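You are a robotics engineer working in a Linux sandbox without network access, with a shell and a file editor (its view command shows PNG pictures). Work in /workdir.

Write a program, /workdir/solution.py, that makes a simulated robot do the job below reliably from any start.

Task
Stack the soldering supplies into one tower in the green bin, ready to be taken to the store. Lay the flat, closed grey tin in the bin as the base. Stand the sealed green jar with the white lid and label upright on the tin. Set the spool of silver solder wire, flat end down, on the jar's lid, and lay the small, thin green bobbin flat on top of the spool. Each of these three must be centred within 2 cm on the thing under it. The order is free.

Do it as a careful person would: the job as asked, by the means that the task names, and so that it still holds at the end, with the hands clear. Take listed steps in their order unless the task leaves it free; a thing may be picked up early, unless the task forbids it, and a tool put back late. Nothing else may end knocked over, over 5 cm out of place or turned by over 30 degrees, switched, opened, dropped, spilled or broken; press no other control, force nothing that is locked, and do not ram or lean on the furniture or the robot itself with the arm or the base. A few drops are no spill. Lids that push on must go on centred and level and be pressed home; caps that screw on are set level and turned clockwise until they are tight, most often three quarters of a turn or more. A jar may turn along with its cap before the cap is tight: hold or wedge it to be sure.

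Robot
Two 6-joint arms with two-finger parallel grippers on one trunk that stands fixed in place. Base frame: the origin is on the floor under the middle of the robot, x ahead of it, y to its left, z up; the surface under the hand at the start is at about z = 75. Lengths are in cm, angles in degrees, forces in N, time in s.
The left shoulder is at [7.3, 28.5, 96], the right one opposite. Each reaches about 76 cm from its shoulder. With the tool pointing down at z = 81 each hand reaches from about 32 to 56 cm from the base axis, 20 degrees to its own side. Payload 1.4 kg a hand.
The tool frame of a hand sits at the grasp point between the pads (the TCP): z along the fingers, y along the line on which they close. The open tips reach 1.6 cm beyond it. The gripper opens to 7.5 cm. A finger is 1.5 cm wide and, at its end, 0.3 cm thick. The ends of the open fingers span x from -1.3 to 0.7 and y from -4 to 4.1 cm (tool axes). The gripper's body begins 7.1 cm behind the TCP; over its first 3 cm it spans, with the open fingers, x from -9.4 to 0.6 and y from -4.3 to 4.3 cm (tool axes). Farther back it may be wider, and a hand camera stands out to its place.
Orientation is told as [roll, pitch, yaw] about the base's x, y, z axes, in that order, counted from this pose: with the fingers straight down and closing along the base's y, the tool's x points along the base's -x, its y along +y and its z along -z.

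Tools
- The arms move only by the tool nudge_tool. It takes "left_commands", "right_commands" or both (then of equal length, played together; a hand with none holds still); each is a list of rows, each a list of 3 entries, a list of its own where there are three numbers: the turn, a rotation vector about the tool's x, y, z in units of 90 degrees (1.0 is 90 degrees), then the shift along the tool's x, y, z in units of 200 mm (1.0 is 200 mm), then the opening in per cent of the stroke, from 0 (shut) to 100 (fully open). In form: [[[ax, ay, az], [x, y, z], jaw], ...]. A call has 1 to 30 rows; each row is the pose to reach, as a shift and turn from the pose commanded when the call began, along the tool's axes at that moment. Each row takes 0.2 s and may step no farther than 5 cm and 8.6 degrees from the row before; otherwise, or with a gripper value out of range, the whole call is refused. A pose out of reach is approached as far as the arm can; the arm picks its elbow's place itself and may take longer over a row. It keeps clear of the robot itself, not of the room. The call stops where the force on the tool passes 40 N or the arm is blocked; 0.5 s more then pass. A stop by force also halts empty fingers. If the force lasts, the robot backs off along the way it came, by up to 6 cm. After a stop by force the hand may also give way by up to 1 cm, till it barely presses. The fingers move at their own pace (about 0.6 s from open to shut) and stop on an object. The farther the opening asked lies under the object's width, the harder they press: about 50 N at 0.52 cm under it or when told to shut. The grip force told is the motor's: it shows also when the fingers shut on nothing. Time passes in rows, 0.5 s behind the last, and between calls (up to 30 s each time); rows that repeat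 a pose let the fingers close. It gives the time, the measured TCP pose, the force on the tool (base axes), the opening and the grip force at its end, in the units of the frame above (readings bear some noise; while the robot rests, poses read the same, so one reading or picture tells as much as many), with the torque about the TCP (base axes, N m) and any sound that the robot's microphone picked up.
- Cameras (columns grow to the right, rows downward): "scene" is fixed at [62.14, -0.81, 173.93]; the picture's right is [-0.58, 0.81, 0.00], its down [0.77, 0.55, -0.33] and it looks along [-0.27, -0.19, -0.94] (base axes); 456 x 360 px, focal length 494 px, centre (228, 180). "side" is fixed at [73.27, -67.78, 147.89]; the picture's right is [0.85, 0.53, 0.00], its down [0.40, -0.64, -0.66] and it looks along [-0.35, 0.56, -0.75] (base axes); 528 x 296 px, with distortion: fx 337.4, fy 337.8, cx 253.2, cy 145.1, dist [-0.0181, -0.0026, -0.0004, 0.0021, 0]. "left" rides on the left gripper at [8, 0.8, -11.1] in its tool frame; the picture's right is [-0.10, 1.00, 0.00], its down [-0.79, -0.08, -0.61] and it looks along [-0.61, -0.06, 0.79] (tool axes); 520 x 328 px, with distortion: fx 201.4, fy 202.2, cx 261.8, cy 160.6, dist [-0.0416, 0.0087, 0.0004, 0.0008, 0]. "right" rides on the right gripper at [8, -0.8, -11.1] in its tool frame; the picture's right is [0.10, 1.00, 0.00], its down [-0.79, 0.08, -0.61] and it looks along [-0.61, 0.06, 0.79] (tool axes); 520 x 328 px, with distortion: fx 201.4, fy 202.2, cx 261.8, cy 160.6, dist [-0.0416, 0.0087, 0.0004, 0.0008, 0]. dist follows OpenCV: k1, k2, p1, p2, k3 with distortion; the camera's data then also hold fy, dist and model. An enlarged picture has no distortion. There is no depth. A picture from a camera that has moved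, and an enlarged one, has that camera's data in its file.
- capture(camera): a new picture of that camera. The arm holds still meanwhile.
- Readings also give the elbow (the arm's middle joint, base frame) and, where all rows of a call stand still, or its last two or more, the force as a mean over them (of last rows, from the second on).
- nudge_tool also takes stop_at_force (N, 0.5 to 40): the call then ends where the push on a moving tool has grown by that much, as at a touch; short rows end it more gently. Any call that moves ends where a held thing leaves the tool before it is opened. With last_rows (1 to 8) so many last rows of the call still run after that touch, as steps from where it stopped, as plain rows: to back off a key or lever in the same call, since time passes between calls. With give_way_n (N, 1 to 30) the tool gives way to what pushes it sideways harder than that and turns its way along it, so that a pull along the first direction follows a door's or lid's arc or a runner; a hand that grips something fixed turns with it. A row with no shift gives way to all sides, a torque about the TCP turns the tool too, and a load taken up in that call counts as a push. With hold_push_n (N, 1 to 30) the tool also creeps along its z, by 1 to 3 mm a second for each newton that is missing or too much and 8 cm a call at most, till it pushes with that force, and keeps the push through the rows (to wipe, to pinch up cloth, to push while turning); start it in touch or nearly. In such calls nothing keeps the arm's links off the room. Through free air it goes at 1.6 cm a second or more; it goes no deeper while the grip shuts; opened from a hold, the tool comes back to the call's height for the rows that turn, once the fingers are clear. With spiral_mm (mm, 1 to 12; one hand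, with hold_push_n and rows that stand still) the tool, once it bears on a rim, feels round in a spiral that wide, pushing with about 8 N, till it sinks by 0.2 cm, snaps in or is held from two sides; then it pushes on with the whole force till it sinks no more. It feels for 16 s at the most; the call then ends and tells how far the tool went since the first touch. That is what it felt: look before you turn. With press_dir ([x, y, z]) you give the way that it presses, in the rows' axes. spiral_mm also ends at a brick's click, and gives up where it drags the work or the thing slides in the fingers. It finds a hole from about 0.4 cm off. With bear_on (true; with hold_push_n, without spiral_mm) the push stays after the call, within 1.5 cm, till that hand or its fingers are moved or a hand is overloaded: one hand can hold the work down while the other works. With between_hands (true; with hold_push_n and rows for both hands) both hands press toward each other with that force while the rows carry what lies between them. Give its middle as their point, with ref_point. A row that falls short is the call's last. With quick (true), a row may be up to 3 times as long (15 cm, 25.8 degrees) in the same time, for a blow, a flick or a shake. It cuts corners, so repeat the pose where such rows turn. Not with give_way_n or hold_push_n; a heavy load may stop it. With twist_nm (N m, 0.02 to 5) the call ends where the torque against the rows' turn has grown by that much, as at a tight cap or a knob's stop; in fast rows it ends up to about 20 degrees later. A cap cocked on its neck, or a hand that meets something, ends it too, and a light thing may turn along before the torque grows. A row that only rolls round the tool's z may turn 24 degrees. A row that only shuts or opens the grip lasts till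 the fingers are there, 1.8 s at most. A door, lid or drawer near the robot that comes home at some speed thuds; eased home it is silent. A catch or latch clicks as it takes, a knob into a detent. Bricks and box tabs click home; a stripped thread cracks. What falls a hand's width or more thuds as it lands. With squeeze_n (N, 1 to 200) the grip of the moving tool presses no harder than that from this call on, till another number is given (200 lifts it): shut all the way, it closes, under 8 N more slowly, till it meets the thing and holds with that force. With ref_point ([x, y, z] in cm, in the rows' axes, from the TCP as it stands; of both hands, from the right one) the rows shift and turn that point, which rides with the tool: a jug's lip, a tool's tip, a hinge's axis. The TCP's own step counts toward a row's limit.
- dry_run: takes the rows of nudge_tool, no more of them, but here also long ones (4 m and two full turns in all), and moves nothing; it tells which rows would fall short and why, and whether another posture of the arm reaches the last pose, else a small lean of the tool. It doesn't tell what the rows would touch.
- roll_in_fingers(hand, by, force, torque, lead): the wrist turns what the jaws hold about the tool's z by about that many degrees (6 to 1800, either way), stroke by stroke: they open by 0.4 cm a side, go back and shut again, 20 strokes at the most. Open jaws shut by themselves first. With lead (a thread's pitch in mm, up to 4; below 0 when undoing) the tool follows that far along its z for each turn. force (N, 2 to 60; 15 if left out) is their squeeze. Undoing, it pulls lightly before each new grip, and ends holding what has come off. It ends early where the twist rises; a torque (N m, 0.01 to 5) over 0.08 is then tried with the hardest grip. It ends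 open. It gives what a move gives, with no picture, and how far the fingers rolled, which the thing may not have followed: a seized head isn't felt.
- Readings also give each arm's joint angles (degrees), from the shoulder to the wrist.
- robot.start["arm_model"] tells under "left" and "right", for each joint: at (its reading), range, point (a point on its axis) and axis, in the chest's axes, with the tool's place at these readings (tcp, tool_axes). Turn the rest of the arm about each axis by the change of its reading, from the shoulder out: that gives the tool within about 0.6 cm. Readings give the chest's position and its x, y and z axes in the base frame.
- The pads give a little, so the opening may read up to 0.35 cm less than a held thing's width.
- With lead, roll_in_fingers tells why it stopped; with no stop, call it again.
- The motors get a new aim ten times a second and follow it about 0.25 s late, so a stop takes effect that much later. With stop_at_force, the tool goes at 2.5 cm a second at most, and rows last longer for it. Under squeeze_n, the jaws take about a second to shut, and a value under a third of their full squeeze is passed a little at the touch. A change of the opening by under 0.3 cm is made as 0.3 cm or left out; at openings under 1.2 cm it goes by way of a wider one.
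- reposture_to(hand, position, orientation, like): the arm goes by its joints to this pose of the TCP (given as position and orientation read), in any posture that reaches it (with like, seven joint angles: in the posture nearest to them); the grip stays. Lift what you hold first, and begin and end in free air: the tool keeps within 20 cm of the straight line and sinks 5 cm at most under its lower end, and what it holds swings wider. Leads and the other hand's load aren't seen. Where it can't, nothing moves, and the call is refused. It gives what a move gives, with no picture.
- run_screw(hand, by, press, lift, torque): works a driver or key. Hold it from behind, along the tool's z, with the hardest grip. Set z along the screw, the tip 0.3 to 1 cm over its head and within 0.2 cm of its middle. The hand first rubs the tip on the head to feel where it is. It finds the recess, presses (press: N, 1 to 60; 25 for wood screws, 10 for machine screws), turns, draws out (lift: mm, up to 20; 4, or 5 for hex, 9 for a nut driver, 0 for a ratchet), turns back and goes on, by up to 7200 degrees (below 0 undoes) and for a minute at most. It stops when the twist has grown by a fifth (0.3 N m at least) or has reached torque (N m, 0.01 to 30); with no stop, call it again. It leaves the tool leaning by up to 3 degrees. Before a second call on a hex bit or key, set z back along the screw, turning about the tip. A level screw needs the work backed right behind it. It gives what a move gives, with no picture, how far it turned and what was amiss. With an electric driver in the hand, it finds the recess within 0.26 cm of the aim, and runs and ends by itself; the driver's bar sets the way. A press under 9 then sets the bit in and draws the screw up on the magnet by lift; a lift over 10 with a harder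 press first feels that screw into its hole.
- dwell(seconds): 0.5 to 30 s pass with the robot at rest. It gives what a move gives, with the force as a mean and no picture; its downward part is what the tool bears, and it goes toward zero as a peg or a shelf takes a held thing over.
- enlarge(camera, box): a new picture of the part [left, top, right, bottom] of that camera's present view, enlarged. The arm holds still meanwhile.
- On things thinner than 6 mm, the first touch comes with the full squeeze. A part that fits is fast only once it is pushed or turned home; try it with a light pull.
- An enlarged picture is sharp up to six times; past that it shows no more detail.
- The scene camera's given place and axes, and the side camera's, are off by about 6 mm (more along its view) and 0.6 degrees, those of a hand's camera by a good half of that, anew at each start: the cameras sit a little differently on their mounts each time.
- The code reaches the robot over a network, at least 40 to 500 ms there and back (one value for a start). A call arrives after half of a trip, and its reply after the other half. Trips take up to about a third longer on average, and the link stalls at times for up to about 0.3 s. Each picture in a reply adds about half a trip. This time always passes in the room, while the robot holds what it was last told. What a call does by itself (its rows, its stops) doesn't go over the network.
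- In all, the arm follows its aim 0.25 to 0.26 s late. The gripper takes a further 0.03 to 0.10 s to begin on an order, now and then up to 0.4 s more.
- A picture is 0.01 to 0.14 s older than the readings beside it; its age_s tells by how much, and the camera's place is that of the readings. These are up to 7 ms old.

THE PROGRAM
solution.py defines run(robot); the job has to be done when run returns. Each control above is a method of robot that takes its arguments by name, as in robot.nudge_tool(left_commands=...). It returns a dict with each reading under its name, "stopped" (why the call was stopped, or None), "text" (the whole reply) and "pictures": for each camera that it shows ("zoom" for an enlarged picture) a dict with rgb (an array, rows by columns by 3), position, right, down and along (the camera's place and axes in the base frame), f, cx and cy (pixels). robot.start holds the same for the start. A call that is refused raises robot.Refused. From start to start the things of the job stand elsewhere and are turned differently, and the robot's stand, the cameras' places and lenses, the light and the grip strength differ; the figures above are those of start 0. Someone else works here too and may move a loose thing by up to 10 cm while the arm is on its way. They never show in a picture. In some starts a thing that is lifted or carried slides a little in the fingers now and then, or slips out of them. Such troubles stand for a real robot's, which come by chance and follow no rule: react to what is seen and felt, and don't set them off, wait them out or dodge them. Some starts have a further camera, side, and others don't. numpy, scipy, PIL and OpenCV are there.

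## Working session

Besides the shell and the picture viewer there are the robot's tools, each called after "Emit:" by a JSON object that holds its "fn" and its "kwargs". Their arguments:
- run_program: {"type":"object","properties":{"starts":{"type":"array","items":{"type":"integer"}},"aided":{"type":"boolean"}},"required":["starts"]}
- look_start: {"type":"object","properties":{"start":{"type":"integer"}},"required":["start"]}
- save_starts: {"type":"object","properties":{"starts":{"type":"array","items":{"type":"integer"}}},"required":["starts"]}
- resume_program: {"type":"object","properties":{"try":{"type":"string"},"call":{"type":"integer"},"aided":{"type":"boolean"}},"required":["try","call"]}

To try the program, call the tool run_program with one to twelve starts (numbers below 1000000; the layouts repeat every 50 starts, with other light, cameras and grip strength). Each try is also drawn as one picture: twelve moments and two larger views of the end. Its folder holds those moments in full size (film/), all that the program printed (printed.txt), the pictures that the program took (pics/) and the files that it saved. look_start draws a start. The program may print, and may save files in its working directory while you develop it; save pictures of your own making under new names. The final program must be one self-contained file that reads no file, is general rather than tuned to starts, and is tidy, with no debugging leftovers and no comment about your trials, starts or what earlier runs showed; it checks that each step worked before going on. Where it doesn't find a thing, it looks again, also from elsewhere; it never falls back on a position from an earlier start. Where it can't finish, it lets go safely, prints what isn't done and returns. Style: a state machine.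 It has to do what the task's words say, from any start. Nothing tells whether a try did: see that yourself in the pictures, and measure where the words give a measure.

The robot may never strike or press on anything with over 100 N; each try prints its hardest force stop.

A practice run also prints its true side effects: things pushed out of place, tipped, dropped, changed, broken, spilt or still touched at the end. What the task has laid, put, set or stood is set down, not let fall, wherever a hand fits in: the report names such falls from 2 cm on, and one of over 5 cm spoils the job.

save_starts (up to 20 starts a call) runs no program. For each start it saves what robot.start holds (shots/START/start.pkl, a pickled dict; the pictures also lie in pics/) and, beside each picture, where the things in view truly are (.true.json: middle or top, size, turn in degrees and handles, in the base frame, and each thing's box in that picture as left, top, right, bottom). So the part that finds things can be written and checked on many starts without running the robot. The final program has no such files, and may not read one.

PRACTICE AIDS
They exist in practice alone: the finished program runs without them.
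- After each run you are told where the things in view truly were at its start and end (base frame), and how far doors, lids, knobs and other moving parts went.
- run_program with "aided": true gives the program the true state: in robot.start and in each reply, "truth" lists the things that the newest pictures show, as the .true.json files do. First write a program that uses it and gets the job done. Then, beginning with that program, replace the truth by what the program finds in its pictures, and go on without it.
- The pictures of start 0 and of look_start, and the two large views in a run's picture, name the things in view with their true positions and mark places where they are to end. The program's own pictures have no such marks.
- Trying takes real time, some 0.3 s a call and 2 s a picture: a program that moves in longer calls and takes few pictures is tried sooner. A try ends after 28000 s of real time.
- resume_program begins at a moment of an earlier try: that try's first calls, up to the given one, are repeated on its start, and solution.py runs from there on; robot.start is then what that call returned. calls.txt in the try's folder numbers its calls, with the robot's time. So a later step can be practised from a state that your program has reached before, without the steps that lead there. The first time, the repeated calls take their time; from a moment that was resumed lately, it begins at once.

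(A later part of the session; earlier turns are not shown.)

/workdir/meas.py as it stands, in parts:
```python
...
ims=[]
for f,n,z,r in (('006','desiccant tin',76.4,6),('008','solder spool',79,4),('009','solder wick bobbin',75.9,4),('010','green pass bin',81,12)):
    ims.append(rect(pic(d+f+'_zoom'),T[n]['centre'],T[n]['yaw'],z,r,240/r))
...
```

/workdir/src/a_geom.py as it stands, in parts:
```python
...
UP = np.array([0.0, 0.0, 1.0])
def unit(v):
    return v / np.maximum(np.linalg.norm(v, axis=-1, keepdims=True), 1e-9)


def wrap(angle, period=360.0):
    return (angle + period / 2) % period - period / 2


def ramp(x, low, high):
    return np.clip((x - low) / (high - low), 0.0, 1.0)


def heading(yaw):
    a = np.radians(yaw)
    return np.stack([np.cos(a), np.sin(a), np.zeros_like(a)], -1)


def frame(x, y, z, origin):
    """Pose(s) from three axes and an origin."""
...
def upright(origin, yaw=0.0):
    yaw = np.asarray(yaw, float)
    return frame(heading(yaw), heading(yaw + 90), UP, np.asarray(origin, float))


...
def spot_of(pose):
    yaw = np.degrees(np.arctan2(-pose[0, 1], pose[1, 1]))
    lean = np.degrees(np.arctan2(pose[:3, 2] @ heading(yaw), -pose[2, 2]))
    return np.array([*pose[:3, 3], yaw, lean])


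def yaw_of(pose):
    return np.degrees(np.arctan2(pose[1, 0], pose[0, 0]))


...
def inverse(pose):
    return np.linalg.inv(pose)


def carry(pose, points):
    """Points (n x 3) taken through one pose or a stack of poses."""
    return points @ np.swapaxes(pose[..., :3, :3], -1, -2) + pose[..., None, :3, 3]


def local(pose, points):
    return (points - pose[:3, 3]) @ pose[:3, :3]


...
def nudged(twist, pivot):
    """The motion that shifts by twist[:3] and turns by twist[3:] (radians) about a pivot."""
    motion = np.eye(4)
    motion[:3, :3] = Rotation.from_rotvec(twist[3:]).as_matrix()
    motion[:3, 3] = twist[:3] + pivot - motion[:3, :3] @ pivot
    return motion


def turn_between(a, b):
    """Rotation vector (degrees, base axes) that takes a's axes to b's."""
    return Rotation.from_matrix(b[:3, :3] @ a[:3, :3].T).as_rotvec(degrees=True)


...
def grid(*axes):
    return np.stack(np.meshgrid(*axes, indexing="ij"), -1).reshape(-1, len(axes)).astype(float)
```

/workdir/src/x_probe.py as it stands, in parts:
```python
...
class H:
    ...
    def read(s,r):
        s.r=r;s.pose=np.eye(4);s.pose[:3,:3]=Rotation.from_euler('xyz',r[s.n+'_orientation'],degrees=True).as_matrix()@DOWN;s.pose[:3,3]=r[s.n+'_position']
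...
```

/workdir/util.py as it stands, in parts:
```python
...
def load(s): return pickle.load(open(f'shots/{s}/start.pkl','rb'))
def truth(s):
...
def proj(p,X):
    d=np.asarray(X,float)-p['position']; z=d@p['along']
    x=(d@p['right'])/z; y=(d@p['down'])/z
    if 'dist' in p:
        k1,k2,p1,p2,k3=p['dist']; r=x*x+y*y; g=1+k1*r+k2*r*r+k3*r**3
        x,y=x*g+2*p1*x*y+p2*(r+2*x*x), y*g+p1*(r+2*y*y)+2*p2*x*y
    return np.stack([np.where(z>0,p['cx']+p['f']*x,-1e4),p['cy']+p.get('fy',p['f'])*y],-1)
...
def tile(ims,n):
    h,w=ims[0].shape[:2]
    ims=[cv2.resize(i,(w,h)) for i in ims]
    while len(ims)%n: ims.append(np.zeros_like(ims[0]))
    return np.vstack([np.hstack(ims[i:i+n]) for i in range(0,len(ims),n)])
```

View /workdir/pics/a.png

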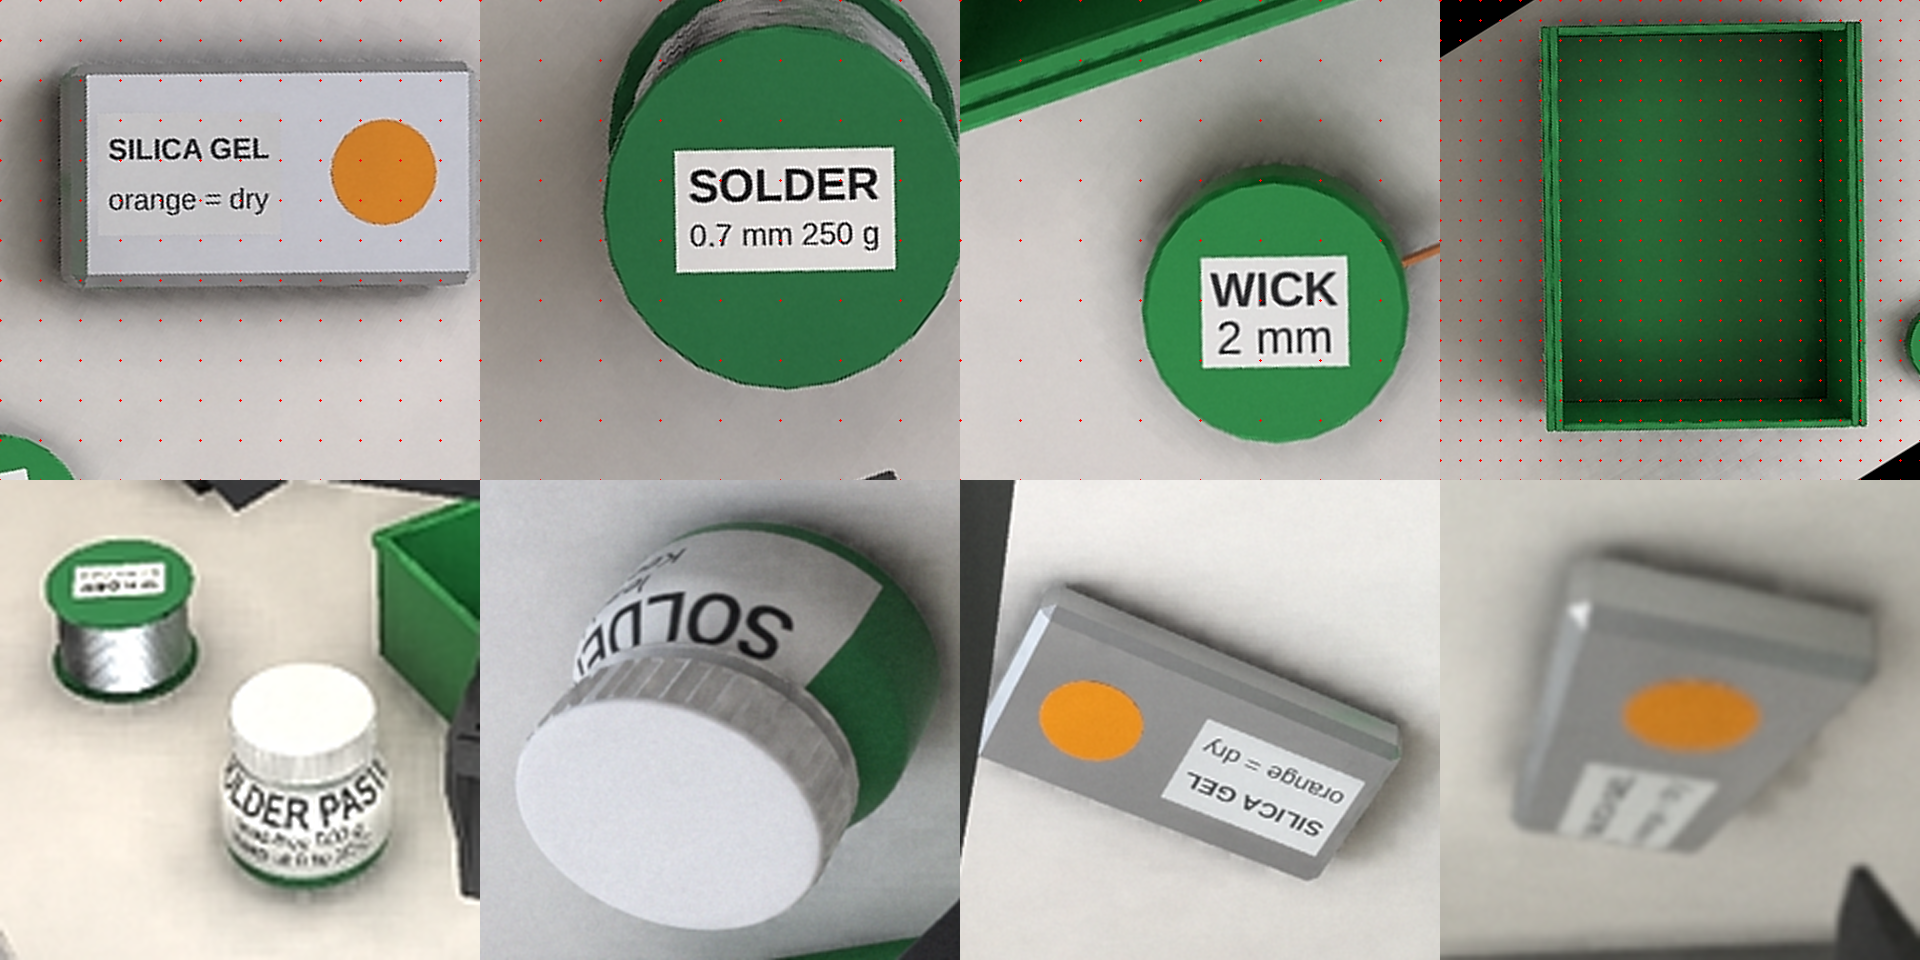

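```bash
cd /workdir; cat > src/b_shapes.py <<'E'


# ---------------------------------------------------------------------------
# Shapes of the things (each in its own frame, origin in the middle of its foot)
# ---------------------------------------------------------------------------


class Box:
    def __init__(self, low, high):
        self.middle = (np.array(low, float) + high) / 2
        self.half = (np.array(high, float) - low) / 2

    def distance(self, points):
        d = np.abs(points - self.middle) - self.half
        x, y, z = d[..., 0], d[..., 1], d[..., 2]
        outside = np.sqrt(np.maximum(x, 0) ** 2 + np.maximum(y, 0) ** 2 + np.maximum(z, 0) ** 2)
        return outside + np.minimum(np.maximum(np.maximum(x, y), z), 0)

    def hides(self, eye, points):
        way = points - eye + 1e-9
        a = (self.middle - self.half + 0.04 - eye) / way
        b = (self.middle + self.half - 0.04 - eye) / way
        enter, leave = np.minimum(a, b).max(1), np.maximum(a, b).min(1)
        return np.maximum(enter, 0) < np.minimum(leave, 1)


class Cylinder:
    def __init__(self, radius, low, high):
        self.radius, self.low, self.high = radius, low, high

    def distance(self, points):
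        r = np.hypot(points[..., 0], points[..., 1]) - self.radius
        z = np.maximum(self.low - points[..., 2], points[..., 2] - self.high)
        return np.hypot(np.maximum(r, 0), np.maximum(z, 0)) + np.minimum(np.maximum(r, z), 0)

    def hides(self, eye, points):
        way = points - eye + 1e-9
        a, b = (way[:, :2] ** 2).sum(1), way[:, :2] @ eye[:2]
        root = np.sqrt(np.maximum(b * b - a * (eye[:2] @ eye[:2] - (self.radius - 0.04) ** 2), 0))
        ends = (np.array([[self.low + 0.04], [self.high - 0.04]]) - eye[2]) / way[:, 2]
        enter = np.maximum((-b - root) / a, ends.min(0))
        leave = np.minimum((-b + root) / a, ends.max(0))
        return np.maximum(enter, 0) < np.minimum(leave, 1)


# What the picture shows on the inner side of an edge.
GREEN, ORANGE, BRIGHTER, DARKER, ANY = range(5)


def edge_rows(points, along, outward, kind):
    """Edge samples as rows of [point, direction of the edge, way to its outer side, kind]."""
    columns = np.broadcast_arrays(points, along, np.asarray(outward, float))
    return np.column_stack([*columns, np.full(len(points), kind)])


def line(a, b, outward, kind, count):
    a, b = np.array(a, float), np.array(b, float)
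    part = (np.arange(count)[:, None] + 0.8) / (count + 0.6)
    return edge_rows(a + part * (b - a), unit(b - a), outward, kind)


def circle(radius, z, kind, count, outward=None, x=0.0):
    yaws = np.arange(count) * 360.0 / count
    spokes = heading(yaws)
    outward = spokes if outward is None else outward
    return edge_rows(radius * spokes + [x, 0, z], heading(yaws + 90), outward, kind)


def rectangle(half_x, half_y, z, kind, spacing, spread=1.0, rise=0.0, x=0.0):
    sides = []
    for s in (-1, 1):
        sides.append(line([x + s * half_x, -half_y, z], [x + s * half_x, half_y, z],
                          [s * spread, 0, rise], kind, round(2 * half_y / spacing)))
        sides.append(line([x - half_x, s * half_y, z], [x + half_x, s * half_y, z],
                          [0, s * spread, rise], kind, round(2 * half_x / spacing)))
    return np.vstack(sides)


def flanks(eye, radius, low, high, kind, count):
    """The two lines at which an upright cylinder turns out of sight."""
    bearing = np.degrees(np.arctan2(eye[1], eye[0]))
    aside = np.degrees(np.arccos(min(1.0, radius / np.hypot(eye[0], eye[1]))))
    spokes = heading(np.array([bearing - aside, bearing + aside]))
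    return np.vstack([line(radius * s + low * UP, radius * s + high * UP, s, kind, count) for s in spokes])


class Tin:
    name, height, width, radius, period = "tin", 1.4, 5.5, 5.7, 360
    solids = [Box([-5, -2.75, 0.28], [5, 2.75, 1.12]), Box([-4.72, -2.47, 0], [4.72, 2.47, 1.4])]
    outline = np.vstack([circle(1.3, 1.4, ORANGE, 28, x=2.6),
                         rectangle(2.25, 1.5, 1.4, BRIGHTER, 0.6, x=-2.2),
                         rectangle(4.72, 2.47, 1.4, ANY, 0.7),
                         rectangle(5.0, 2.75, 1.12, ANY, 0.9)])

    def edges(self, eye):
        return self.outline

    def pattern(self, x, y):
        """How the top looks from above: (feature, where it shows, how little it may count)."""
        dot = np.hypot(x - 2.6, y)
        top = (abs(x) < 4.7) & (abs(y) < 2.4)
        return [("orange", dot < 1.1, 0.0), ("pale", top & (dot > 1.7) & (dot < 2.6), -0.6),
                ("busy", (abs(x + 2.2) < 2.0) & (abs(y) < 1.2), 0.5), ("pale", top & (x < 0), 0.3)]


class Jar:
    name, height, width, radius, period = "jar", 6.3, 6.2, 3.1, 0
    solids = [Cylinder(3.1, 0, 4.3), Cylinder(2.6, 4.2, 6.3)]
    outline = np.vstack([circle(2.6, 6.3, BRIGHTER, 48), circle(3.1, 0.0, GREEN, 48, -UP),
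                         circle(3.1, 4.3, ANY, 20)])

    def edges(self, eye):
        return np.vstack([self.outline, flanks(eye, 3.1, 0, 4.3, ANY, 8), flanks(eye, 2.6, 4.8, 6.3, ANY, 3)])

    def pattern(self, x, y):
        r = np.hypot(x, y)
        return [("white", r < 2.3, -1.0), ("smooth", r < 1.7, 0.0), ("marked", (r > 2.7) & (r < 3.7), 0.3)]


class Reel:
    """A green disc with a white label in its middle."""

    period = 180

    def pattern(self, x, y):
        r = np.hypot(x, y)
        off_label = np.maximum(abs(x) - self.label[0], abs(y) - self.label[1])
        return [("green", (r < self.radius - 0.1) & (off_label > 0.2), -0.5), ("not green", off_label < -0.1, -0.2),
                ("not green", abs(r - self.radius - 0.5) < 0.25, 0.6)]


class Spool(Reel):
    name, height, width, radius, label = "spool", 4.0, 5.8, 2.93, (1.8, 1.0)
    solids = [Cylinder(2.93, 0, 0.2), Cylinder(2.5, 0, 4.0), Cylinder(2.93, 3.8, 4.0)]
    outline = np.vstack([circle(2.93, 4.0, GREEN, 48), circle(2.93, 3.8, GREEN, 48, -UP),
                         circle(2.93, 0.0, GREEN, 36, -UP), rectangle(1.8, 1.0, 4.0, GREEN, 0.45, -1.0)])

    def edges(self, eye):
        return np.vstack([far_rim_only(self.outline, eye, 4.0, 2.9), flanks(eye, 2.5, 0.2, 3.8, ANY, 4)])


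class Bobbin(Reel):
    name, height, width, radius, label = "bobbin", 0.9, 4.3, 2.15, (1.2, 0.9)
    solids = [Cylinder(2.15, 0, 0.9)]
    outline = np.vstack([circle(2.15, 0.9, GREEN, 48), circle(2.15, 0.0, GREEN, 48, -UP),
                         rectangle(1.2, 0.9, 0.9, GREEN, 0.35, -1.0)])

    def edges(self, eye):
        return far_rim_only(self.outline, eye, 0.9, 2.1)


def far_rim_only(edges, eye, z, radius):
    """Leaves out the near part of a top rim, where green meets green."""
    on_rim = (abs(edges[:, 2] - z) < 0.01) & (np.hypot(edges[:, 0], edges[:, 1]) > radius)
    return edges[~(on_rim & facing(edges, eye))]


def facing(edges, eye):
    return ((eye - edges[:, :3]) * edges[:, 6:9]).sum(1) > 0


class Bin:
    name, height, width, radius, period = "bin", 6.0, 0.8, 12.7, 180
    floor, inner = 0.4, np.array([9.6, 7.1])
    solids = [Box([-10, -7.5, 0], [10, 7.5, 0.4]),
              Box([-10, -7.5, 0], [-9.6, 7.5, 6]), Box([9.6, -7.5, 0], [10, 7.5, 6]),
              Box([-10, -7.5, 0], [10, -7.1, 6]), Box([-10, 7.1, 0], [10, 7.5, 6]),
              Box([-10, -7.9, 5.3], [10, -7.1, 5.8]), Box([-10, 7.1, 5.3], [10, 7.9, 5.8])]
    rim = np.vstack([line([s * 10, -7.5, 6], [s * 10, 7.5, 6], [s, 0, 0], GREEN, 22) for s in (-1, 1)]
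                    + [line([-10, s * 7.9, 5.8], [10, s * 7.9, 5.8], [0, s, 0], GREEN, 28) for s in (-1, 1)])
    outline = np.vstack([rectangle(10, 7.5, 0, GREEN, 0.9, 0.0, -1.0), rectangle(9.6, 7.1, 6, ANY, 1.2)])

    def edges(self, eye):
        rim = self.rim.copy()
        behind_wall = (rim[:, 2] < 6) & (eye[2] - 6 < 0.5 * abs(eye[1] - rim[:, 1]))
        rim[behind_wall, 1:3] *= [7.5 / 7.9, 6 / 5.8]
        return np.vstack([rim[~facing(rim, eye)], self.outline])

    def pattern(self, x, y):
        out = np.maximum(abs(x) - 10, abs(y) - 7.9)
        return [("green", (out < -0.2) & (out > -1.2), -1.0), ("green", out < 0, 0.3),
                ("not green", (out > 0.2) & (out < 1.0), 0.35)]


TIN, JAR, SPOOL, BOBBIN, BIN = Tin(), Jar(), Spool(), Bobbin(), Bin()
TOWER = [TIN, JAR, SPOOL, BOBBIN]
E
cat > src/c_vision.py <<'E'


# ---------------------------------------------------------------------------
# Vision
# ---------------------------------------------------------------------------


class Body:
    """A shape at a pose. `doubt` is how far off that may be: x, y, z (cm) and three turns (degrees)."""

    def __init__(self, shape, pose, doubt=(0.5, 0.5, 0.02, 0.1, 0.1, 8.0), riding=False):
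        self.shape, self.pose, self.doubt, self.riding = shape, pose, doubt, riding
        self.match = 0.0  # share of its visible edges that the picture confirms
        self.shown = 0.0  # share of its edges that nothing else hides
        self.score = 0.0

    @property
    def place(self):
        return self.pose[:3, 3]

    def hides(self, eye, points):
        eye, points = local(self.pose, eye), local(self.pose, points)
        hidden = np.zeros(len(points), bool)
        for solid in self.shape.solids:
            hidden |= solid.hides(eye, points)
        return hidden


class View:
    """One picture with its camera and its colour features."""

    def __init__(self, picture, tint=None):
        self.pose = frame(*(np.asarray(picture[k], float) for k in ("right", "down", "along", "position")))
        self.pose[:3, :3] = Rotation.from_matrix(self.pose[:3, :3]).as_matrix()
        self.focal = np.array([picture["f"], picture.get("fy", picture["f"])])
        self.centre = np.array([picture["cx"], picture["cy"]]) - 0.5
        self.lens = picture.get("dist", np.zeros(5))
        rgb = cv2.GaussianBlur(np.asarray(picture["rgb"], np.float32), (0, 0), 0.6)
        self.size = np.array(rgb.shape[1::-1])
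        neutral = rgb[::3, ::3].reshape(-1, 3)
        neutral = np.vstack([neutral[neutral.min(1) > 0.65 * neutral.max(1)], [[160, 160, 160]]])
        level = max(np.percentile(neutral.mean(1), 80), 110.0)
        if tint is None:
            tint = np.median(neutral[neutral.mean(1) > 0.75 * min(level, 200)], axis=0)
        self.tint = tint / tint.mean()
        self.rgb = (rgb / (self.tint * level)).astype(np.float32)
        self.clear = np.ones(rgb.shape[:2], np.float32)
        self.features = self.colour_features()

    def colour_features(self):
        r, g, b = cv2.split(self.rgb)
        grey = (r + g + b) / 3
        green = ramp((g - np.maximum(r, 0.5 * (r + b))) / (g + 0.1), 0.1, 0.26) * ramp(g - b, -0.01, 0.02)
        orange = ramp((r - b) / (r + 0.05), 0.3, 0.5) * ramp((r - g) / (r + 0.05), 0.08, 0.18) * ramp(r, 0.35, 0.5)
        plain = 1 - ramp(np.ptp(self.rgb, axis=2) / (grey + 0.1), 0.22, 0.4)
        slope = np.hypot(cv2.Sobel(grey, -1, 1, 0), cv2.Sobel(grey, -1, 0, 1)) / (8 * (grey + 0.2))
        busy = ramp(cv2.GaussianBlur(slope, (0, 0), 1.0), 0.012, 0.035)
        pale = plain * ramp(grey, 0.25, 0.42)
        return {"green": green, "not green": 1 - green, "orange": orange, "pale": pale, "grey": grey,
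                "white": plain * ramp(grey, 0.55, 0.8), "busy": busy, "smooth": 1 - busy,
                "marked": np.maximum(busy * pale, green)}

    @property
    def eye(self):
        return self.pose[:3, 3]

    def project(self, points):
        p = local(self.pose, points)
        depth = np.maximum(p[..., 2], 0.45 * np.hypot(p[..., 0], p[..., 1]) + 1e-6)
        x, y = p[..., 0] / depth, p[..., 1] / depth
        k1, k2, p1, p2, k3 = self.lens
        r = x * x + y * y
        gain = 1 + r * (k1 + r * (k2 + r * k3))
        bent = [x * gain + 2 * p1 * x * y + p2 * (r + 2 * x * x), y * gain + p1 * (r + 2 * y * y) + 2 * p2 * x * y]
        return np.stack(bent, -1) * self.focal + self.centre

    def sample(self, image, pixels, border=cv2.BORDER_CONSTANT):
        table = pixels.astype(np.float32).reshape(len(pixels), -1, 2)
        values = cv2.remap(image, table, None, cv2.INTER_LINEAR, borderMode=border)
        return values.reshape(pixels.shape[:-1] + image.shape[2:])

    def sees(self, points):
        pixels = self.project(points)
        inside = ((pixels > 3) & (pixels < self.size - 4)).all(-1)
        return inside & (self.sample(self.clear, pixels) > 0.99)

    def scale_at(self, point):
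        """Pixels per cm."""
        return self.focal[0] / max(local(self.pose, point)[2], 5.0)

    def blank(self, hull, margin):
        """Marks the picture of a convex part of the robot as telling nothing."""
        outline = cv2.convexHull(self.project(hull).round().astype(np.int32))
        cv2.fillConvexPoly(self.clear, outline, 0)
        cv2.polylines(self.clear, [outline], True, 0, 2 * margin + 1)

    # -- searching ------------------------------------------------------------

    def candidates(self, shape, foot_z, low, high, count):
        """Likely poses of a shape that stands at a height, from a top view of the level of its top."""
        cell = 0.5 if shape is BIN else 0.25
        reach = int((shape.radius + 1.2) / cell)
        xs, ys = (np.arange(a - reach * cell, b + reach * cell, cell) for a, b in zip(low, high))
        points = grid(xs, ys, [foot_z + shape.height]).reshape(len(xs), len(ys), 3)
        pixels = self.project(points)
        known = cv2.erode(self.sample(self.clear, pixels), np.ones((3, 3)))
        grey = self.sample(self.features["grey"], pixels, cv2.BORDER_REPLICATE)
        grey = cv2.GaussianBlur(np.log(grey + 0.2), (0, 0), 0.7)
        dx, dy = cv2.Sobel(grey, -1, 0, 1), cv2.Sobel(grey, -1, 1, 0)
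        power = dx * dx + dy * dy + 0.08 ** 2
        grain = [known * (dx * dx - dy * dy) / power, known * 2 * dx * dy / power]
        tops = {name: known * self.sample(self.features[name], pixels) for name, _, _ in shape.pattern(xs, xs)}
        offsets = grid(*[np.arange(-reach, reach + 1) * cell] * 2, [0]).reshape(2 * reach + 1, -1, 3)
        rim = shape.edges(np.array([0.1, 0.0, 500.0]))
        rim = rim[rim[:, 2] > shape.height - 0.3]

        def total(image, kernel):
            return cv2.filter2D(image, -1, kernel.astype(np.float32), borderType=cv2.BORDER_CONSTANT)

        best, best_yaw = np.zeros_like(known), np.zeros_like(known)
        for yaw in range(0, max(shape.period, 1), 5 if shape is BIN else 12):
            turn = upright([0, 0, 0], yaw)[:3, :3]
            x, y, _ = np.moveaxis(offsets @ turn, -1, 0)
            score = np.ones_like(known)
            for name, where, least in shape.pattern(x, y):
                kernel = where / where.sum()
                share = total(tops[name], kernel) / np.maximum(total(known, kernel), 0.5)
                score *= np.maximum(least + (1 - least) * share, 0)
            cells = tuple((rim[:, :3] @ turn.T / cell + reach).round().astype(int).T[:2])
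            tx, ty, _ = turn @ rim[:, 3:6].T
            kernels = np.zeros((3,) + x.shape)
            for kernel, values in zip(kernels, (ty * ty - tx * tx, -2 * tx * ty, 1.0)):
                np.add.at(kernel, cells, values / len(rim))
            agree = total(grain[0], kernels[0]) + total(grain[1], kernels[1])
            score *= 0.15 + 0.85 * ramp(agree / np.maximum(total(known, kernels[2]), 0.6), 0, 0.9)
            best_yaw[score > best] = yaw
            best = np.maximum(best, score)
        best, best_yaw, points = (a[reach:-reach, reach:-reach] for a in (best, best_yaw, points))
        found = []
        while len(found) < count and best.max() > max([0.05] + [0.4 * score for score, _ in found]):
            i, j = np.unravel_index(best.argmax(), best.shape)
            found.append((best[i, j], upright([*points[i, j, :2], foot_z], best_yaw[i, j])))
            best = np.where(np.linalg.norm(points - points[i, j], axis=2) < 1.5, 0, best)
        return found

    def colour_match(self, body):
        """How well the colours on a body's top fit its pattern (0 to 1)."""
        shape = body.shape
        span = np.arange(-shape.radius - 1, shape.radius + 1, 0.4 if shape is BIN else 0.2)
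        points = grid(span, span, [shape.height])
        score = 1.0
        for name, where, least in shape.pattern(points[:, 0], points[:, 1]):
            spots = carry(body.pose, points[where])
            spots = spots[self.sees(spots)]
            if least <= 0:
                share = self.sample(self.features[name], self.project(spots)).mean() if len(spots) else 0.7
                score *= max(least + (1 - least) * share, 0)
        return score

    # -- fitting --------------------------------------------------------------

    def visible_edges(self, body, others):
        edges = body.shape.edges(local(body.pose, self.eye))
        turn = body.pose[:3, :3].T
        edges = np.column_stack([carry(body.pose, edges[:, :3]), edges[:, 3:6] @ turn,
                                 edges[:, 6:9] @ turn, edges[:, 9]])
        edges = edges[~body.hides(self.eye, edges[:, :3])]
        seen = self.sees(edges[:, :3]) if len(edges) else np.zeros(0, bool)
        for other in others:
            if other.shape is not body.shape:
                seen &= ~other.hides(self.eye, edges[:, :3])
        body.shown = seen.sum() / max(len(seen), 1)
        return edges[seen]

    def find_edges(self, edges, gate):
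        """Looks across each edge: (offset in pixels, trust, pixels per cm of shift along each base axis)."""
        points, kind = edges[:, :3], edges[:, 9:10]
        pixels = self.project(points)
        slopes = np.stack([self.project(points + 0.01 * axis) - pixels for axis in np.eye(3)], -1) / 0.01
        along = unit(np.einsum("nij,nj->ni", slopes, edges[:, 3:6]))
        across = along[:, ::-1] * [1, -1]
        across *= np.where(np.einsum("ni,nij,nj->n", across, slopes, edges[:, 6:9]) < 0, -1, 1)[:, None]
        half = int(min(2.5 * gate, 40)) + 5
        steps = np.arange(-half, half + 1)
        track = pixels[:, None] + steps[:, None] * across[:, None]

        def profile(image):
            return sum(self.sample(image, track + k * along[:, None], cv2.BORDER_REPLICATE) for k in (-1.2, 0, 1.2)) / 3

        rgb, green, orange = profile(self.rgb), profile(self.features["green"]), profile(self.features["orange"])
        change = (rgb[:, 2:] - rgb[:, :-2]) / (rgb.mean((1, 2), keepdims=True) + 0.2)
        size = np.linalg.norm(change, axis=2)
        before, peak, after = size[:, :-2], size[:, 1:-1], size[:, 2:]
        darkens = change[:, 1:-1].sum(2) < 0
        fitting = np.select(
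            [kind == GREEN, kind == ORANGE, kind == BRIGHTER, kind == DARKER],
            [green[:, :-4] * (1 - 0.6 * green[:, 4:]), orange[:, :-4] * (1 - 0.9 * orange[:, 4:]),
             np.where(darkens, 1.0, 0.3) * (1 - green[:, :-4]), np.where(darkens, 0.0, 1.0)], 0.7)
        trust = fitting * ramp(peak, 0.015, 0.06) * (0.6 + 0.4 * ramp(peak, 0.06, 0.4))
        trust *= (peak >= before) & (peak > after) & (self.sample(self.clear, track[:, 2:-2]) > 0.99)
        offset = steps[2:-2] + 0.5 * (after - before) / np.maximum(2 * peak - before - after, 1e-6)
        pick = np.arange(len(points)), (trust * np.exp(-0.5 * (steps[2:-2] / (gate + 0.5)) ** 2)).argmax(1)
        return np.clip(offset[pick], -half, half), trust[pick], np.einsum("ni,nij->nj", across, slopes)

    def fit(self, bodies, others=(), slack=0.5, doubt=np.full(6, 1e-3), pivot=np.zeros(3)):
        """Moves the bodies, and the camera within its doubt about a pivot, till their edges lie on the picture's."""
        spread = np.vstack([doubt] + [body.doubt for body in bodies]) * np.repeat([1, np.pi / 180], 3)
        prior = 1 / spread.ravel() ** 2
        moved = np.zeros_like(prior)
        for slack in slack * 0.65 ** np.arange(8):
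            parts = [self.edge_equations(bodies, i, others, slack, pivot) for i in range(len(bodies))]
            parts = [part for part in parts if part]
            if not parts:
                break
            slopes, offset, weight, gate = (np.concatenate(column) for column in zip(*parts))
            step = np.zeros_like(prior)
            for widen in (2.0, 1.3, 1.0):
                robust = weight / (1 + ((offset - slopes @ step) / (widen * gate)) ** 2) ** 2
                step = np.linalg.solve(slopes.T * robust @ slopes + np.diag(prior),
                                       slopes.T @ (robust * offset) - prior * moved)
            moved += step
            camera_motion = nudged(step[:6], pivot)
            self.pose = camera_motion @ self.pose
            for body, twist in zip(bodies, step[6:].reshape(-1, 6)):
                body.pose = nudged(twist, body.place) @ body.pose
                if body.riding:
                    body.pose = camera_motion @ body.pose
        for body in bodies:
            self.rate(body, [*bodies, *others])

    def edge_equations(self, bodies, index, others, slack, pivot):
        body = bodies[index]
        edges = self.visible_edges(body, [*bodies, *others])
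        if len(edges) < 8:
            return None
        scale = self.scale_at(edges[:, :3].mean(0))
        gate = max(slack * scale, 0.9 + 0.04 * scale)
        offset, trust, slope = self.find_edges(edges, gate)
        slopes = np.zeros((len(edges), len(bodies) + 1, 6))
        slopes[:, index + 1] = np.hstack([slope, np.cross(edges[:, :3] - body.place, slope)])
        if not body.riding:
            slopes[:, 0] = -np.hstack([slope, np.cross(edges[:, :3] - pivot, slope)])
        return slopes.reshape(len(edges), -1), offset, trust / gate ** 2, np.full(len(edges), gate)

    def rate(self, body, others):
        edges = self.visible_edges(body, others)
        body.match = 0.0
        if len(edges) >= 8:
            gate = 1.2 + 0.06 * self.scale_at(edges[:, :3].mean(0))
            offset, trust, _ = self.find_edges(edges, gate)
            body.match = np.mean((abs(offset) < gate) * ramp(trust, 0.05, 0.25))
E
cat > dev.py <<'E'
import time
from util import *
np.set_printoptions(precision=2,suppress=True,linewidth=170)
exec(''.join(open(f).read() for f in sorted(glob.glob('/workdir/src/[a-w]_*.py'))))
NAMES={TIN:'desiccant tin',JAR:'cold paste jar',SPOOL:'solder spool',BOBBIN:'solder wick bobbin',BIN:'green pass bin'}
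def tposes(T):
    if isinstance(T,list): T={t['name']:t for t in T}
    out={}
    for s,n in NAMES.items():
        if s is BIN:
            t=T.get(n) or T.get(n+' 901')
            if t: out[s]=upright([*t.get('centre',t.get('top'))[:2],75],t['yaw']+90)
        elif n in T: out[s]=upright([*T[n]['centre'][:2],T[n]['foot_top_z'][0]],T[n]['yaw'])
    return out
def draw(view,rgb,bodies,k=2,text=''):
    im=cv2.resize(rgb[:,:,::-1],None,fx=k,fy=k,interpolation=cv2.INTER_CUBIC)
    m=cv2.resize(view.clear,None,fx=k,fy=k)<0.5; im[m]=im[m]*0.7+np.array([70,0,0])
    for b in bodies:
        e=view.visible_edges(b,bodies)
        if len(e):
            for p in view.project(e[:,:3]): cv2.circle(im,tuple((((p+.5)*k-.5)*16).astype(int)),16,(0,0,255),-1,cv2.LINE_AA,4)
    cv2.putText(im,text,(5,22),0,0.7,(255,0,255),2)
    return im
E
cat > t_fixed.py <<'E'
from dev import *
import sys
t0=time.time();R={}
for s in range(50):
    st=load(s);P=tposes(truth(s))
    for c in ('scene','side'):
        v=View(st['pictures'][c])
        for sh in NAMES:
            for sc,pose in v.candidates(sh,75,(15,-55),(88,55),3):
                b=Body(sh,pose);v.fit([b],slack=0.8 if sh is BIN else 0.4)
                e=np.linalg.norm(b.place-P[sh][:3,3]); ye=wrap(yaw_of(b.pose)-yaw_of(P[sh]),sh.period or 1e-3)
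                R.setdefault(sh.name,[]).append((s,c=='side',sc,b.match,v.colour_match(b),b.shown,e,ye))
print(time.time()-t0)
pickle.dump(R,open('fixed.pkl','wb'))
for n,r in R.items():
    r=np.array(r);q=r[:,3]*r[:,4];ok=(r[:,6]<3.5)&(abs(r[:,7])<10)
    best={}
    for i,x in enumerate(r):
        k=(x[0],x[1])
        if k not in best or q[i]*x[2]**.5>q[best[k]]*r[best[k],2]**.5: best[k]=i
    I=np.array(list(best.values()));g=I[ok[I]];b=I[~ok[I]]
    print(n,'right',len(g),'wrong',len(b),'err',np.percentile(r[g,6],[50,90]),'yaw',np.percentile(abs(r[g,7]),[50,95]))
    print('  right: templ',np.percentile(r[g,2],[0,10,50]),'match',np.percentile(r[g,3],[0,10,50]),'col',np.percentile(r[g,4],[0,10,50]))
    w=np.where(r[:,6]>5)[0];w=np.union1d(w,b).astype(int);print(r[w[np.argsort(-q[w]*r[w,2]**.5)][:4]])
E
python3 t_fixed.py
```

```text
557.7222945690155
tin right 92 wrong 7 err [0.8  1.53] yaw [0.46 2.91]
  right: templ [0.1  0.58 0.76] match [0.36 0.79 0.93] col [0.18 0.83 0.99]
[[ 45.     1.     0.69   0.78   1.     1.     0.29  10.42]
 [ 40.     1.     0.74   0.8    0.89   1.     0.35 -10.46]
 [  3.     1.     0.72   0.81   0.88   1.     0.73  10.57]
 [ 24.     1.     0.65   0.87   0.79   1.     0.71 -10.58]]
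jar right 99 wrong 1 err [0.86 1.64] yaw [0. 0.]
  right: templ [0.29 0.49 0.79] match [0.52 0.6  0.68] col [0.54 0.95 1.  ]
[[11.    1.    0.41  0.75  1.    0.26 62.97 -0.  ]
 [17.    0.    0.54  0.64  1.    0.46 48.41 -0.  ]
 [ 3.    0.    0.58  0.6   0.75  0.47 48.49 -0.  ]
 [42.    1.    0.27  0.58  0.99  1.   24.99  0.  ]]
spool right 96 wrong 3 err [0.89 1.66] yaw [1.25 4.91]
  right: templ [0.07 0.46 0.76] match [0.31 0.66 0.74] col [0.22 0.57 0.91]
[[28.    0.    0.06  0.35  0.17  1.    0.98 11.02]
 [31.    0.    0.05  0.2   0.06  1.   38.26 38.99]
 [44.    0.    0.05  0.23  0.04  1.   43.44  8.56]
 [31.    0.    0.06  0.24  0.04  1.   36.3  39.89]]
bobbin right 97 wrong 3 err [0.77 1.52] yaw [1.62 6.29]
  right: templ [0.29 0.55 0.81] match [0.71 0.89 0.95] col [0.37 0.66 0.89]
[[  4.     1.     0.3    0.68   0.61   1.    33.91  16.34]
 [ 27.     0.     0.33   0.55   0.63   1.    37.02 -86.12]
 [ 36.     1.     0.23   0.6    0.65   1.    26.54  70.07]
 [ 15.     1.     0.29   0.55   0.62   1.    24.58  86.7 ]]
bin right 84 wrong 13 err [0.9  1.67] yaw [0.21 0.72]
  right: templ [0.07 0.52 0.76] match [0.47 0.7  0.89] col [0.18 0.68 0.99]
[[ 43.     1.     0.58   0.8    0.89   0.67   5.43  -0.07]
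 [ 25.     1.     0.49   0.58   0.91   1.     3.07 -89.45]
 [ 37.     1.     0.59   0.54   0.84   1.     2.41  86.86]
 [ 27.     1.     0.71   0.54   0.77   1.     3.05 -89.46]]
```

```bash
cd /workdir; python3 - <<'E'
s=open('src/c_vision.py').read()
a=s.index('    def candidates(');b=s.index('    def colour_match')
s=s[:a]+'''    def top_view(self, points, names):
        """The named features, the grain of the edges and what is known at all, at points of a level plane."""
        pixels = self.project(points)
        known = cv2.erode(self.sample(self.clear, pixels), np.ones((3, 3)))
        grey = self.sample(self.features["grey"], pixels, cv2.BORDER_REPLICATE)
        grey = cv2.GaussianBlur(np.log(grey + 0.2), (0, 0), 0.7)
        dx, dy = cv2.Sobel(grey, -1, 0, 1), cv2.Sobel(grey, -1, 1, 0)
        power = dx * dx + dy * dy + 0.08 ** 2
        grain = [known * (dx * dx - dy * dy) / power, known * 2 * dx * dy / power]
        return [known * self.sample(self.features[name], pixels) for name in names], grain, known

    def candidates(self, shape, foot_z, low, high, count):
        """Likely (score, pose) of a shape that stands at a height between two corners, the best first."""
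        stencil = Stencil.of(shape)
        cell, reach, roam = stencil.cell, stencil.reach, stencil.roam
        border = reach + roam
        rim = border * cell + shape.anchor
        xs, ys = (np.arange(a - rim, b + rim + cell, cell) for a, b in zip(low, high))
        points = grid(xs, ys, [foot_z + shape.height]).reshape(len(xs), len(ys), 3)
        images = self.top_view(points, stencil.names)

        def any_yaw(image, kernels):
            return cv2.filter2D(image, -1, kernels.mean(0))[border:-border, border:-border]

        def each_yaw(image, kernels):
            patch = image[i:i + 2 * border + 1, j:j + 2 * border + 1]
            windows = np.lib.stride_tricks.sliding_window_view(patch, kernels.shape[1:])
            return np.tensordot(windows, kernels, ((2, 3), (1, 2)))

        rough = stencil.score(any_yaw, *images).astype(np.float32)
        least = max(0.01, 0.25 * rough.max())
        found = []
        for _ in range(2 * count):
            i, j = np.unravel_index(rough.argmax(), rough.shape)
            if rough[i, j] < least:
                break
            cv2.circle(rough, (int(j), int(i)), roam + 3, 0, -1)
            fine = stencil.score(each_yaw, *images)
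            for _ in range(2 if shape is BIN else 1):
                a, b, k = np.unravel_index(fine.argmax(), fine.shape)
                yaw = stencil.yaws[k]
                origin = points[i + reach + a, j + reach + b] - shape.anchor * heading(yaw) - shape.height * UP
                found.append((fine[a, b, k], upright(origin, yaw)))
                fine[:, :, abs(wrap(stencil.yaws - yaw, 180)) < 40] = 0
        found.sort(key=lambda item: -item[0])
        return [item for item in found[:count] if item[0] > max(0.04, 0.4 * found[0][0])]

'''+s[b:]
s=s.replace('''class View:
''','''class Stencil:
    """How a shape's top looks from straight above, as kernels for each yaw."""

    def __init__(self, shape):
        self.cell, self.roam, yaw_step = (0.5, 10, 5) if shape is BIN else (0.25, 3, 8)
        self.reach = int((shape.radius + shape.anchor + 1.0) / self.cell)
        self.yaws = np.arange(0.0, max(shape.period, 1), yaw_step)
        span = np.arange(-self.reach, self.reach + 1) * self.cell
        offsets = grid(span, span, [0]).reshape(len(span), len(span), 3)
        rim = shape.edges(np.array([0.1, 0.0, 500.0]))
        rim = rim[rim[:, 2] > shape.height - 0.3]
        areas, lines = [], np.zeros((3, len(self.yaws), len(span), len(span)), np.float32)
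        for k, turn in enumerate(upright([0, 0, 0], self.yaws)[:, :3, :3]):
            x, y, _ = np.moveaxis(offsets @ turn, -1, 0)
            self.names, wheres, self.leasts = zip(*shape.pattern(x + shape.anchor, y))
            areas.append([where / where.sum() for where in wheres])
            cells = ((rim[:, :3] - [shape.anchor, 0, 0]) @ turn.T / self.cell + self.reach).round().astype(int)
            tx, ty, _ = turn @ rim[:, 3:6].T
            for kernel, values in zip(lines[:, k], (ty * ty - tx * tx, -2 * tx * ty, 1.0)):
                np.add.at(kernel, (cells[:, 0], cells[:, 1]), values / len(rim))
        self.areas, self.lines = np.array(areas, np.float32).swapaxes(0, 1), lines

    @staticmethod
    @functools.cache
    def of(shape):
        return Stencil(shape)

    def score(self, total, features, grain, known):
        agree = total(grain[0], self.lines[0]) + total(grain[1], self.lines[1])
        score = 0.15 + 0.85 * ramp(agree / np.maximum(total(known, self.lines[2]), 0.6), 0, 0.9)
        for feature, area, least in zip(features, self.areas, self.leasts):
            share = total(feature, area) / np.maximum(total(known, area), 0.5)
            score = score * np.maximum(least + (1 - least) * share, 0)
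        return score


class View:
''')
open('src/c_vision.py','w').write(s)
s=open('src/b_shapes.py').read()
s=s.replace('class Tin:\n','''class Shape:
    """Sizes: `width` between the jaws, `radius` over all, `period` of the looks in yaw."""

    anchor = 0.0  # how far along x the middle of its plainest mark lies


class Tin(Shape):
''').replace('class Jar:','class Jar(Shape):').replace('class Reel:','class Reel(Shape):').replace('class Bin:','class Bin(Shape):')
s=s.replace('name, height, width, radius, period = "tin", 1.4, 5.5, 5.7, 360','name, height, width, radius, period, anchor = "tin", 1.4, 5.5, 5.7, 360, 2.6')
open('src/b_shapes.py','w').write(s)
s=open('src/a_geom.py').read()
open('src/a_geom.py','w').write('import functools\n\n'+s)
E
sed -i '1i import os; os.environ["OPENBLAS_NUM_THREADS"]="1"' dev.py
python3 t_fixed.py
cat > t_hand.py <<'E'
from dev import *
L=pickle.load(open('runs/005_start4/log.pkl','rb'));P=tposes(truth(4))
ims=[]
def one(pic,pose,P):
    v=View(pic);c0=v.pose.copy()
    B=[Body(s,p.copy(),(.03,.03,.01,.01,.01,.4)) for s,p in P.items()]
    v.clear[(v.features['grey']<0.42)&(v.features['green']<.3)]=0
    v.clear=cv2.erode(cv2.morphologyEx(v.clear,cv2.MORPH_CLOSE,np.ones((5,5))),np.ones((5,5)))
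    v.fit(B,slack=1.5,doubt=(.6,.6,.6,4,4,4),pivot=pose[:3,3])
    v.fit(B,slack=.4,doubt=(.6,.6,.6,4,4,4),pivot=pose[:3,3])
    T=v.pose@inverse(c0)@pose
    return v,B,T[:3,3]-pose[:3,3],turn_between(pose,T)
H=[l for l in L if l['cam'] in('right','left')]
for i,l in enumerate(H):
    if i in (1,2,3):continue
    v,B,d,w=one(l['pic'],l['pose'],P)
    print(i,l['cam'][0],spot_of(l['pose']).round(0),d,w,'tool',w@l['pose'][:3,:3],np.array([b.match for b in B]).round(1))
    if i in (10,18,19,22,24,25): ims.append(draw(v,l['pic']['rgb'],B,2,str(i))[:500,60:1000])
cv2.imwrite('pics/a.png',tile(ims,2))
E
python3 t_hand.py | sed 's/  */ /g'
```

```text
57.12095069885254
tin right 96 wrong 3 err [0.78 1.53] yaw [0.44 2.22]
  right: templ [0.09 0.6  0.79] match [0.45 0.78 0.93] col [0.18 0.82 0.99]
[[21.    0.    0.41  0.68  0.94  1.    3.24 69.5 ]
 [36.    1.    0.49  0.66  0.81  1.    2.06 74.32]
 [35.    0.    0.45  0.58  0.96  1.    0.86 21.74]]
jar right 99 wrong 1 err [0.86 1.64] yaw [0. 0.]
  right: templ [0.29 0.49 0.79] match [0.52 0.6  0.68] col [0.54 0.95 1.  ]
[[11.    1.    0.41  0.75  1.    0.26 62.97 -0.  ]
 [17.    0.    0.54  0.64  1.    0.46 48.41 -0.  ]
 [ 3.    0.    0.58  0.6   0.75  0.47 48.49 -0.  ]
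 [18.    1.    0.35  0.55  1.    0.39 32.43 -0.  ]]
spool right 97 wrong 1 err [0.89 1.65] yaw [1.26 3.54]
  right: templ [0.06 0.45 0.75] match [0.34 0.66 0.74] col [0.17 0.57 0.91]
[[ 31.     0.     0.04   0.39   0.11   1.    22.86 -53.43]
 [ 31.     0.     0.04   0.32   0.13   1.    28.8  -71.85]]
bobbin right 96 wrong 4 err [0.76 1.53] yaw [1.47 6.2 ]
  right: templ [0.28 0.55 0.81] match [0.7  0.89 0.95] col [0.37 0.67 0.89]
[[  4.     1.     0.3    0.69   0.6    1.    33.89  19.92]
 [ 24.     1.     0.34   0.8    0.46   1.     0.58 -11.36]
 [  4.     1.     0.3    0.66   0.57   1.    32.96  20.18]
 [ 27.     0.     0.33   0.55   0.63   1.    37.02 -86.12]]
bin right 80 wrong 11 err [0.95 1.69] yaw [0.21 0.73]
  right: templ [0.1  0.58 0.77] match [0.61 0.77 0.89] col [0.31 0.8  0.99]
[[ 43.     1.     0.58   0.8    0.89   0.67   5.43  -0.06]
 [ 37.     1.     0.59   0.54   0.84   1.     2.41  86.87]
 [ 27.     1.     0.71   0.54   0.77   1.     3.05 -89.47]
 [ 28.     1.     0.54   0.54   0.83   1.     2.55 -88.83]]
0 r [ 36. -42. 88. -0. -0.] [ 0.95 0.09 -0.51] [ 2. -0.88 0.77] tool [-2. -0.87 -0.77] [0.9 0.8 0.8 0.9 0.9]
4 r [ 36. -42. 88. -0. -0.] [ 0.96 0.05 -0.52] [ 2.01 -0.88 0.75] tool [-2.01 -0.87 -0.75] [0.9 0.8 0.8 0.9 0.9]
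5 r [ 40. -28. 84. -90. -0.] [-0.16 -0.77 -0.4 ] [ 1.69 -0.1 0.49] tool [-0.1 1.69 -0.51] [0.8 0.6 0. 1. 1. ]
6 r [ 40. -28. 84. -45. 0.] [ 0.45 -0.75 -0.29] [ 2.17 -0.16 0.81] tool [-1.64 1.44 -0.8 ] [0.9 0.8 0. 1. 1. ]
7 r [ 40. -28. 84. -0. 0.] [ 0.86 -0.21 -0.48] [1.76 0.23 0.55] tool [-1.76 0.24 -0.54] [0. 0.7 0.9 0.9 1. ]
8 r [ 40. -28. 84. 44. -0.] [ 0.72 0.45 -0.58] [1.78 0.44 0.45] tool [-1.58 -0.92 -0.47] [1. 0.5 0.9 0.9 0.9]
9 r [ 40. -28. 84. 89. 0.] [ 0.14 0.81 -0.72] [2.17 0.23 0.38] tool [-0.26 -2.17 -0.39] [0. 0.7 0.9 0.9 0.9]
10 r [ 52. -16. 90. 15. 11.] [ 0.83 -0.05 -0.46] [ 0.95 -0.01 -1.48] tool [-0.63 -0.26 1.62] [0.5 0. 0. 0. 1. ]
11 r [ 52. -16. 90. 15. 25.] [ 0.44 -0.07 -0.33] [ 0.61 -0.72 -0.89] tool [ 0.01 -0.86 0.97] [0.5 0. 0. 0. 1. ]
12 r [ 52. -16. 90. 15. 39.] [ 0.64 -0.04 -0.13] [ 0.04 -0.44 -0.46] tool [ 0.35 -0.43 0.31] [0.5 0. 0. 0. 1. ]
13 r [ 52. -16. 90. 50. 25.] [ 0.75 0.71 -0.1 ] [0.3 0.4 1.33] tool [-1.02 0.02 -1. ] [0. 0. 0.9 0. 0.9]
14 r [ 52. -16. 90. -24. 25.] [ 0.72 -0.82 -0.32] [1.03 0.76 1.13] tool [-1.03 1.13 -0.75] [0.9 0. 0. 1. 1. ]
15 r [ 56. -16. 88. 15. 35.] [ 0.6 0.01 -0.2 ] [ 0.1 -0.66 -0.63] tool [ 0.41 -0.67 0.48] [0.5 0. 0. 0. 1. ]
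16 r [ 60. -16. 87. 15. 46.] [0.5 0.09 0.09] [-0.99 -1.5 -0.82] tool [ 1.51 -1.21 -0.39] [0.6 0. 0. 0. 0.9]
17 r [ 50. -16. 91. 15. 24.] [ 0.86 0.07 -0.34] [ 0.57 0.07 -0.94] tool [-0.13 -0.09 1.09] [0.5 0. 0. 0. 1. ]
18 r [ 37. -18. 87. 20. -0.] [ 0.85 0.06 -0.67] [1.27 0.62 0.38] tool [-1.41 0.16 -0.39] [0.9 0.8 0.9 1. 0.9]
19 r [ 37. -18. 87. 20. 20.] [ 0.88 0.05 -0.35] [1.04 0.32 1.06] tool [-1.38 -0.04 -0.63] [0.9 0.7 1. 1. 0.9]
20 r [35. -4. 86. 39. 10.] [ 0.78 0.16 -0.68] [0.63 0.61 0.92] tool [-1.02 0.07 -0.75] [0. 0.8 0.9 0. 1. ]
21 r [ 45. -32. 84. -0. 20.] [ 0.93 -0.06 -0.19] [1.24 0.07 1.35] tool [-1.62 0.07 -0.86] [0.9 0.6 0. 1. 1. ]
22 r [ 46. -32. 80. -0. 20.] [ 0.92 -0.1 -0.17] [1.27 0.01 1.42] tool [-1.69 0.01 -0.89] [0.8 0.3 0. 1. 1. ]
23 r [ 62. -35. 84. -20. 40.] [ 0.73 -0.69 -0.03] [0.98 0.06 1.4 ] tool [-1.59 0.39 -0.49] [1. 0. 0. 0. 1.]
24 r [ 63. -34. 81. -30. 42.] [ 0.64 -0.89 -0.05] [0.63 0.86 1.79] tool [-1.28 1.05 -1.26] [0.9 0. 0. 0. 0. ]
25 l [ 35. -4. 86. -40. 10.] [ 0.51 2.39 -0.65] [-2.16 0.75 -3.28] tool [ 2.69 -0.79 2.85] [0.6 0.2 0.7 0.2 0.6]
26 l [ 44. -5. 92. -40. 25.] [ 0.16 1.59 -0.49] [2.21 4.18 1.86] tool [ 0.09 4.62 -2.1 ] [0.9 0.8 0.8 1. 1. ]
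27 l [ 50. -10. 90. -40. 35.] [ 0.37 1.72 -0.99] [1.99 4.53 1.62] tool [ 0.18 4.74 -2.14] [0.8 0.9 0. 1. 0.9]
```

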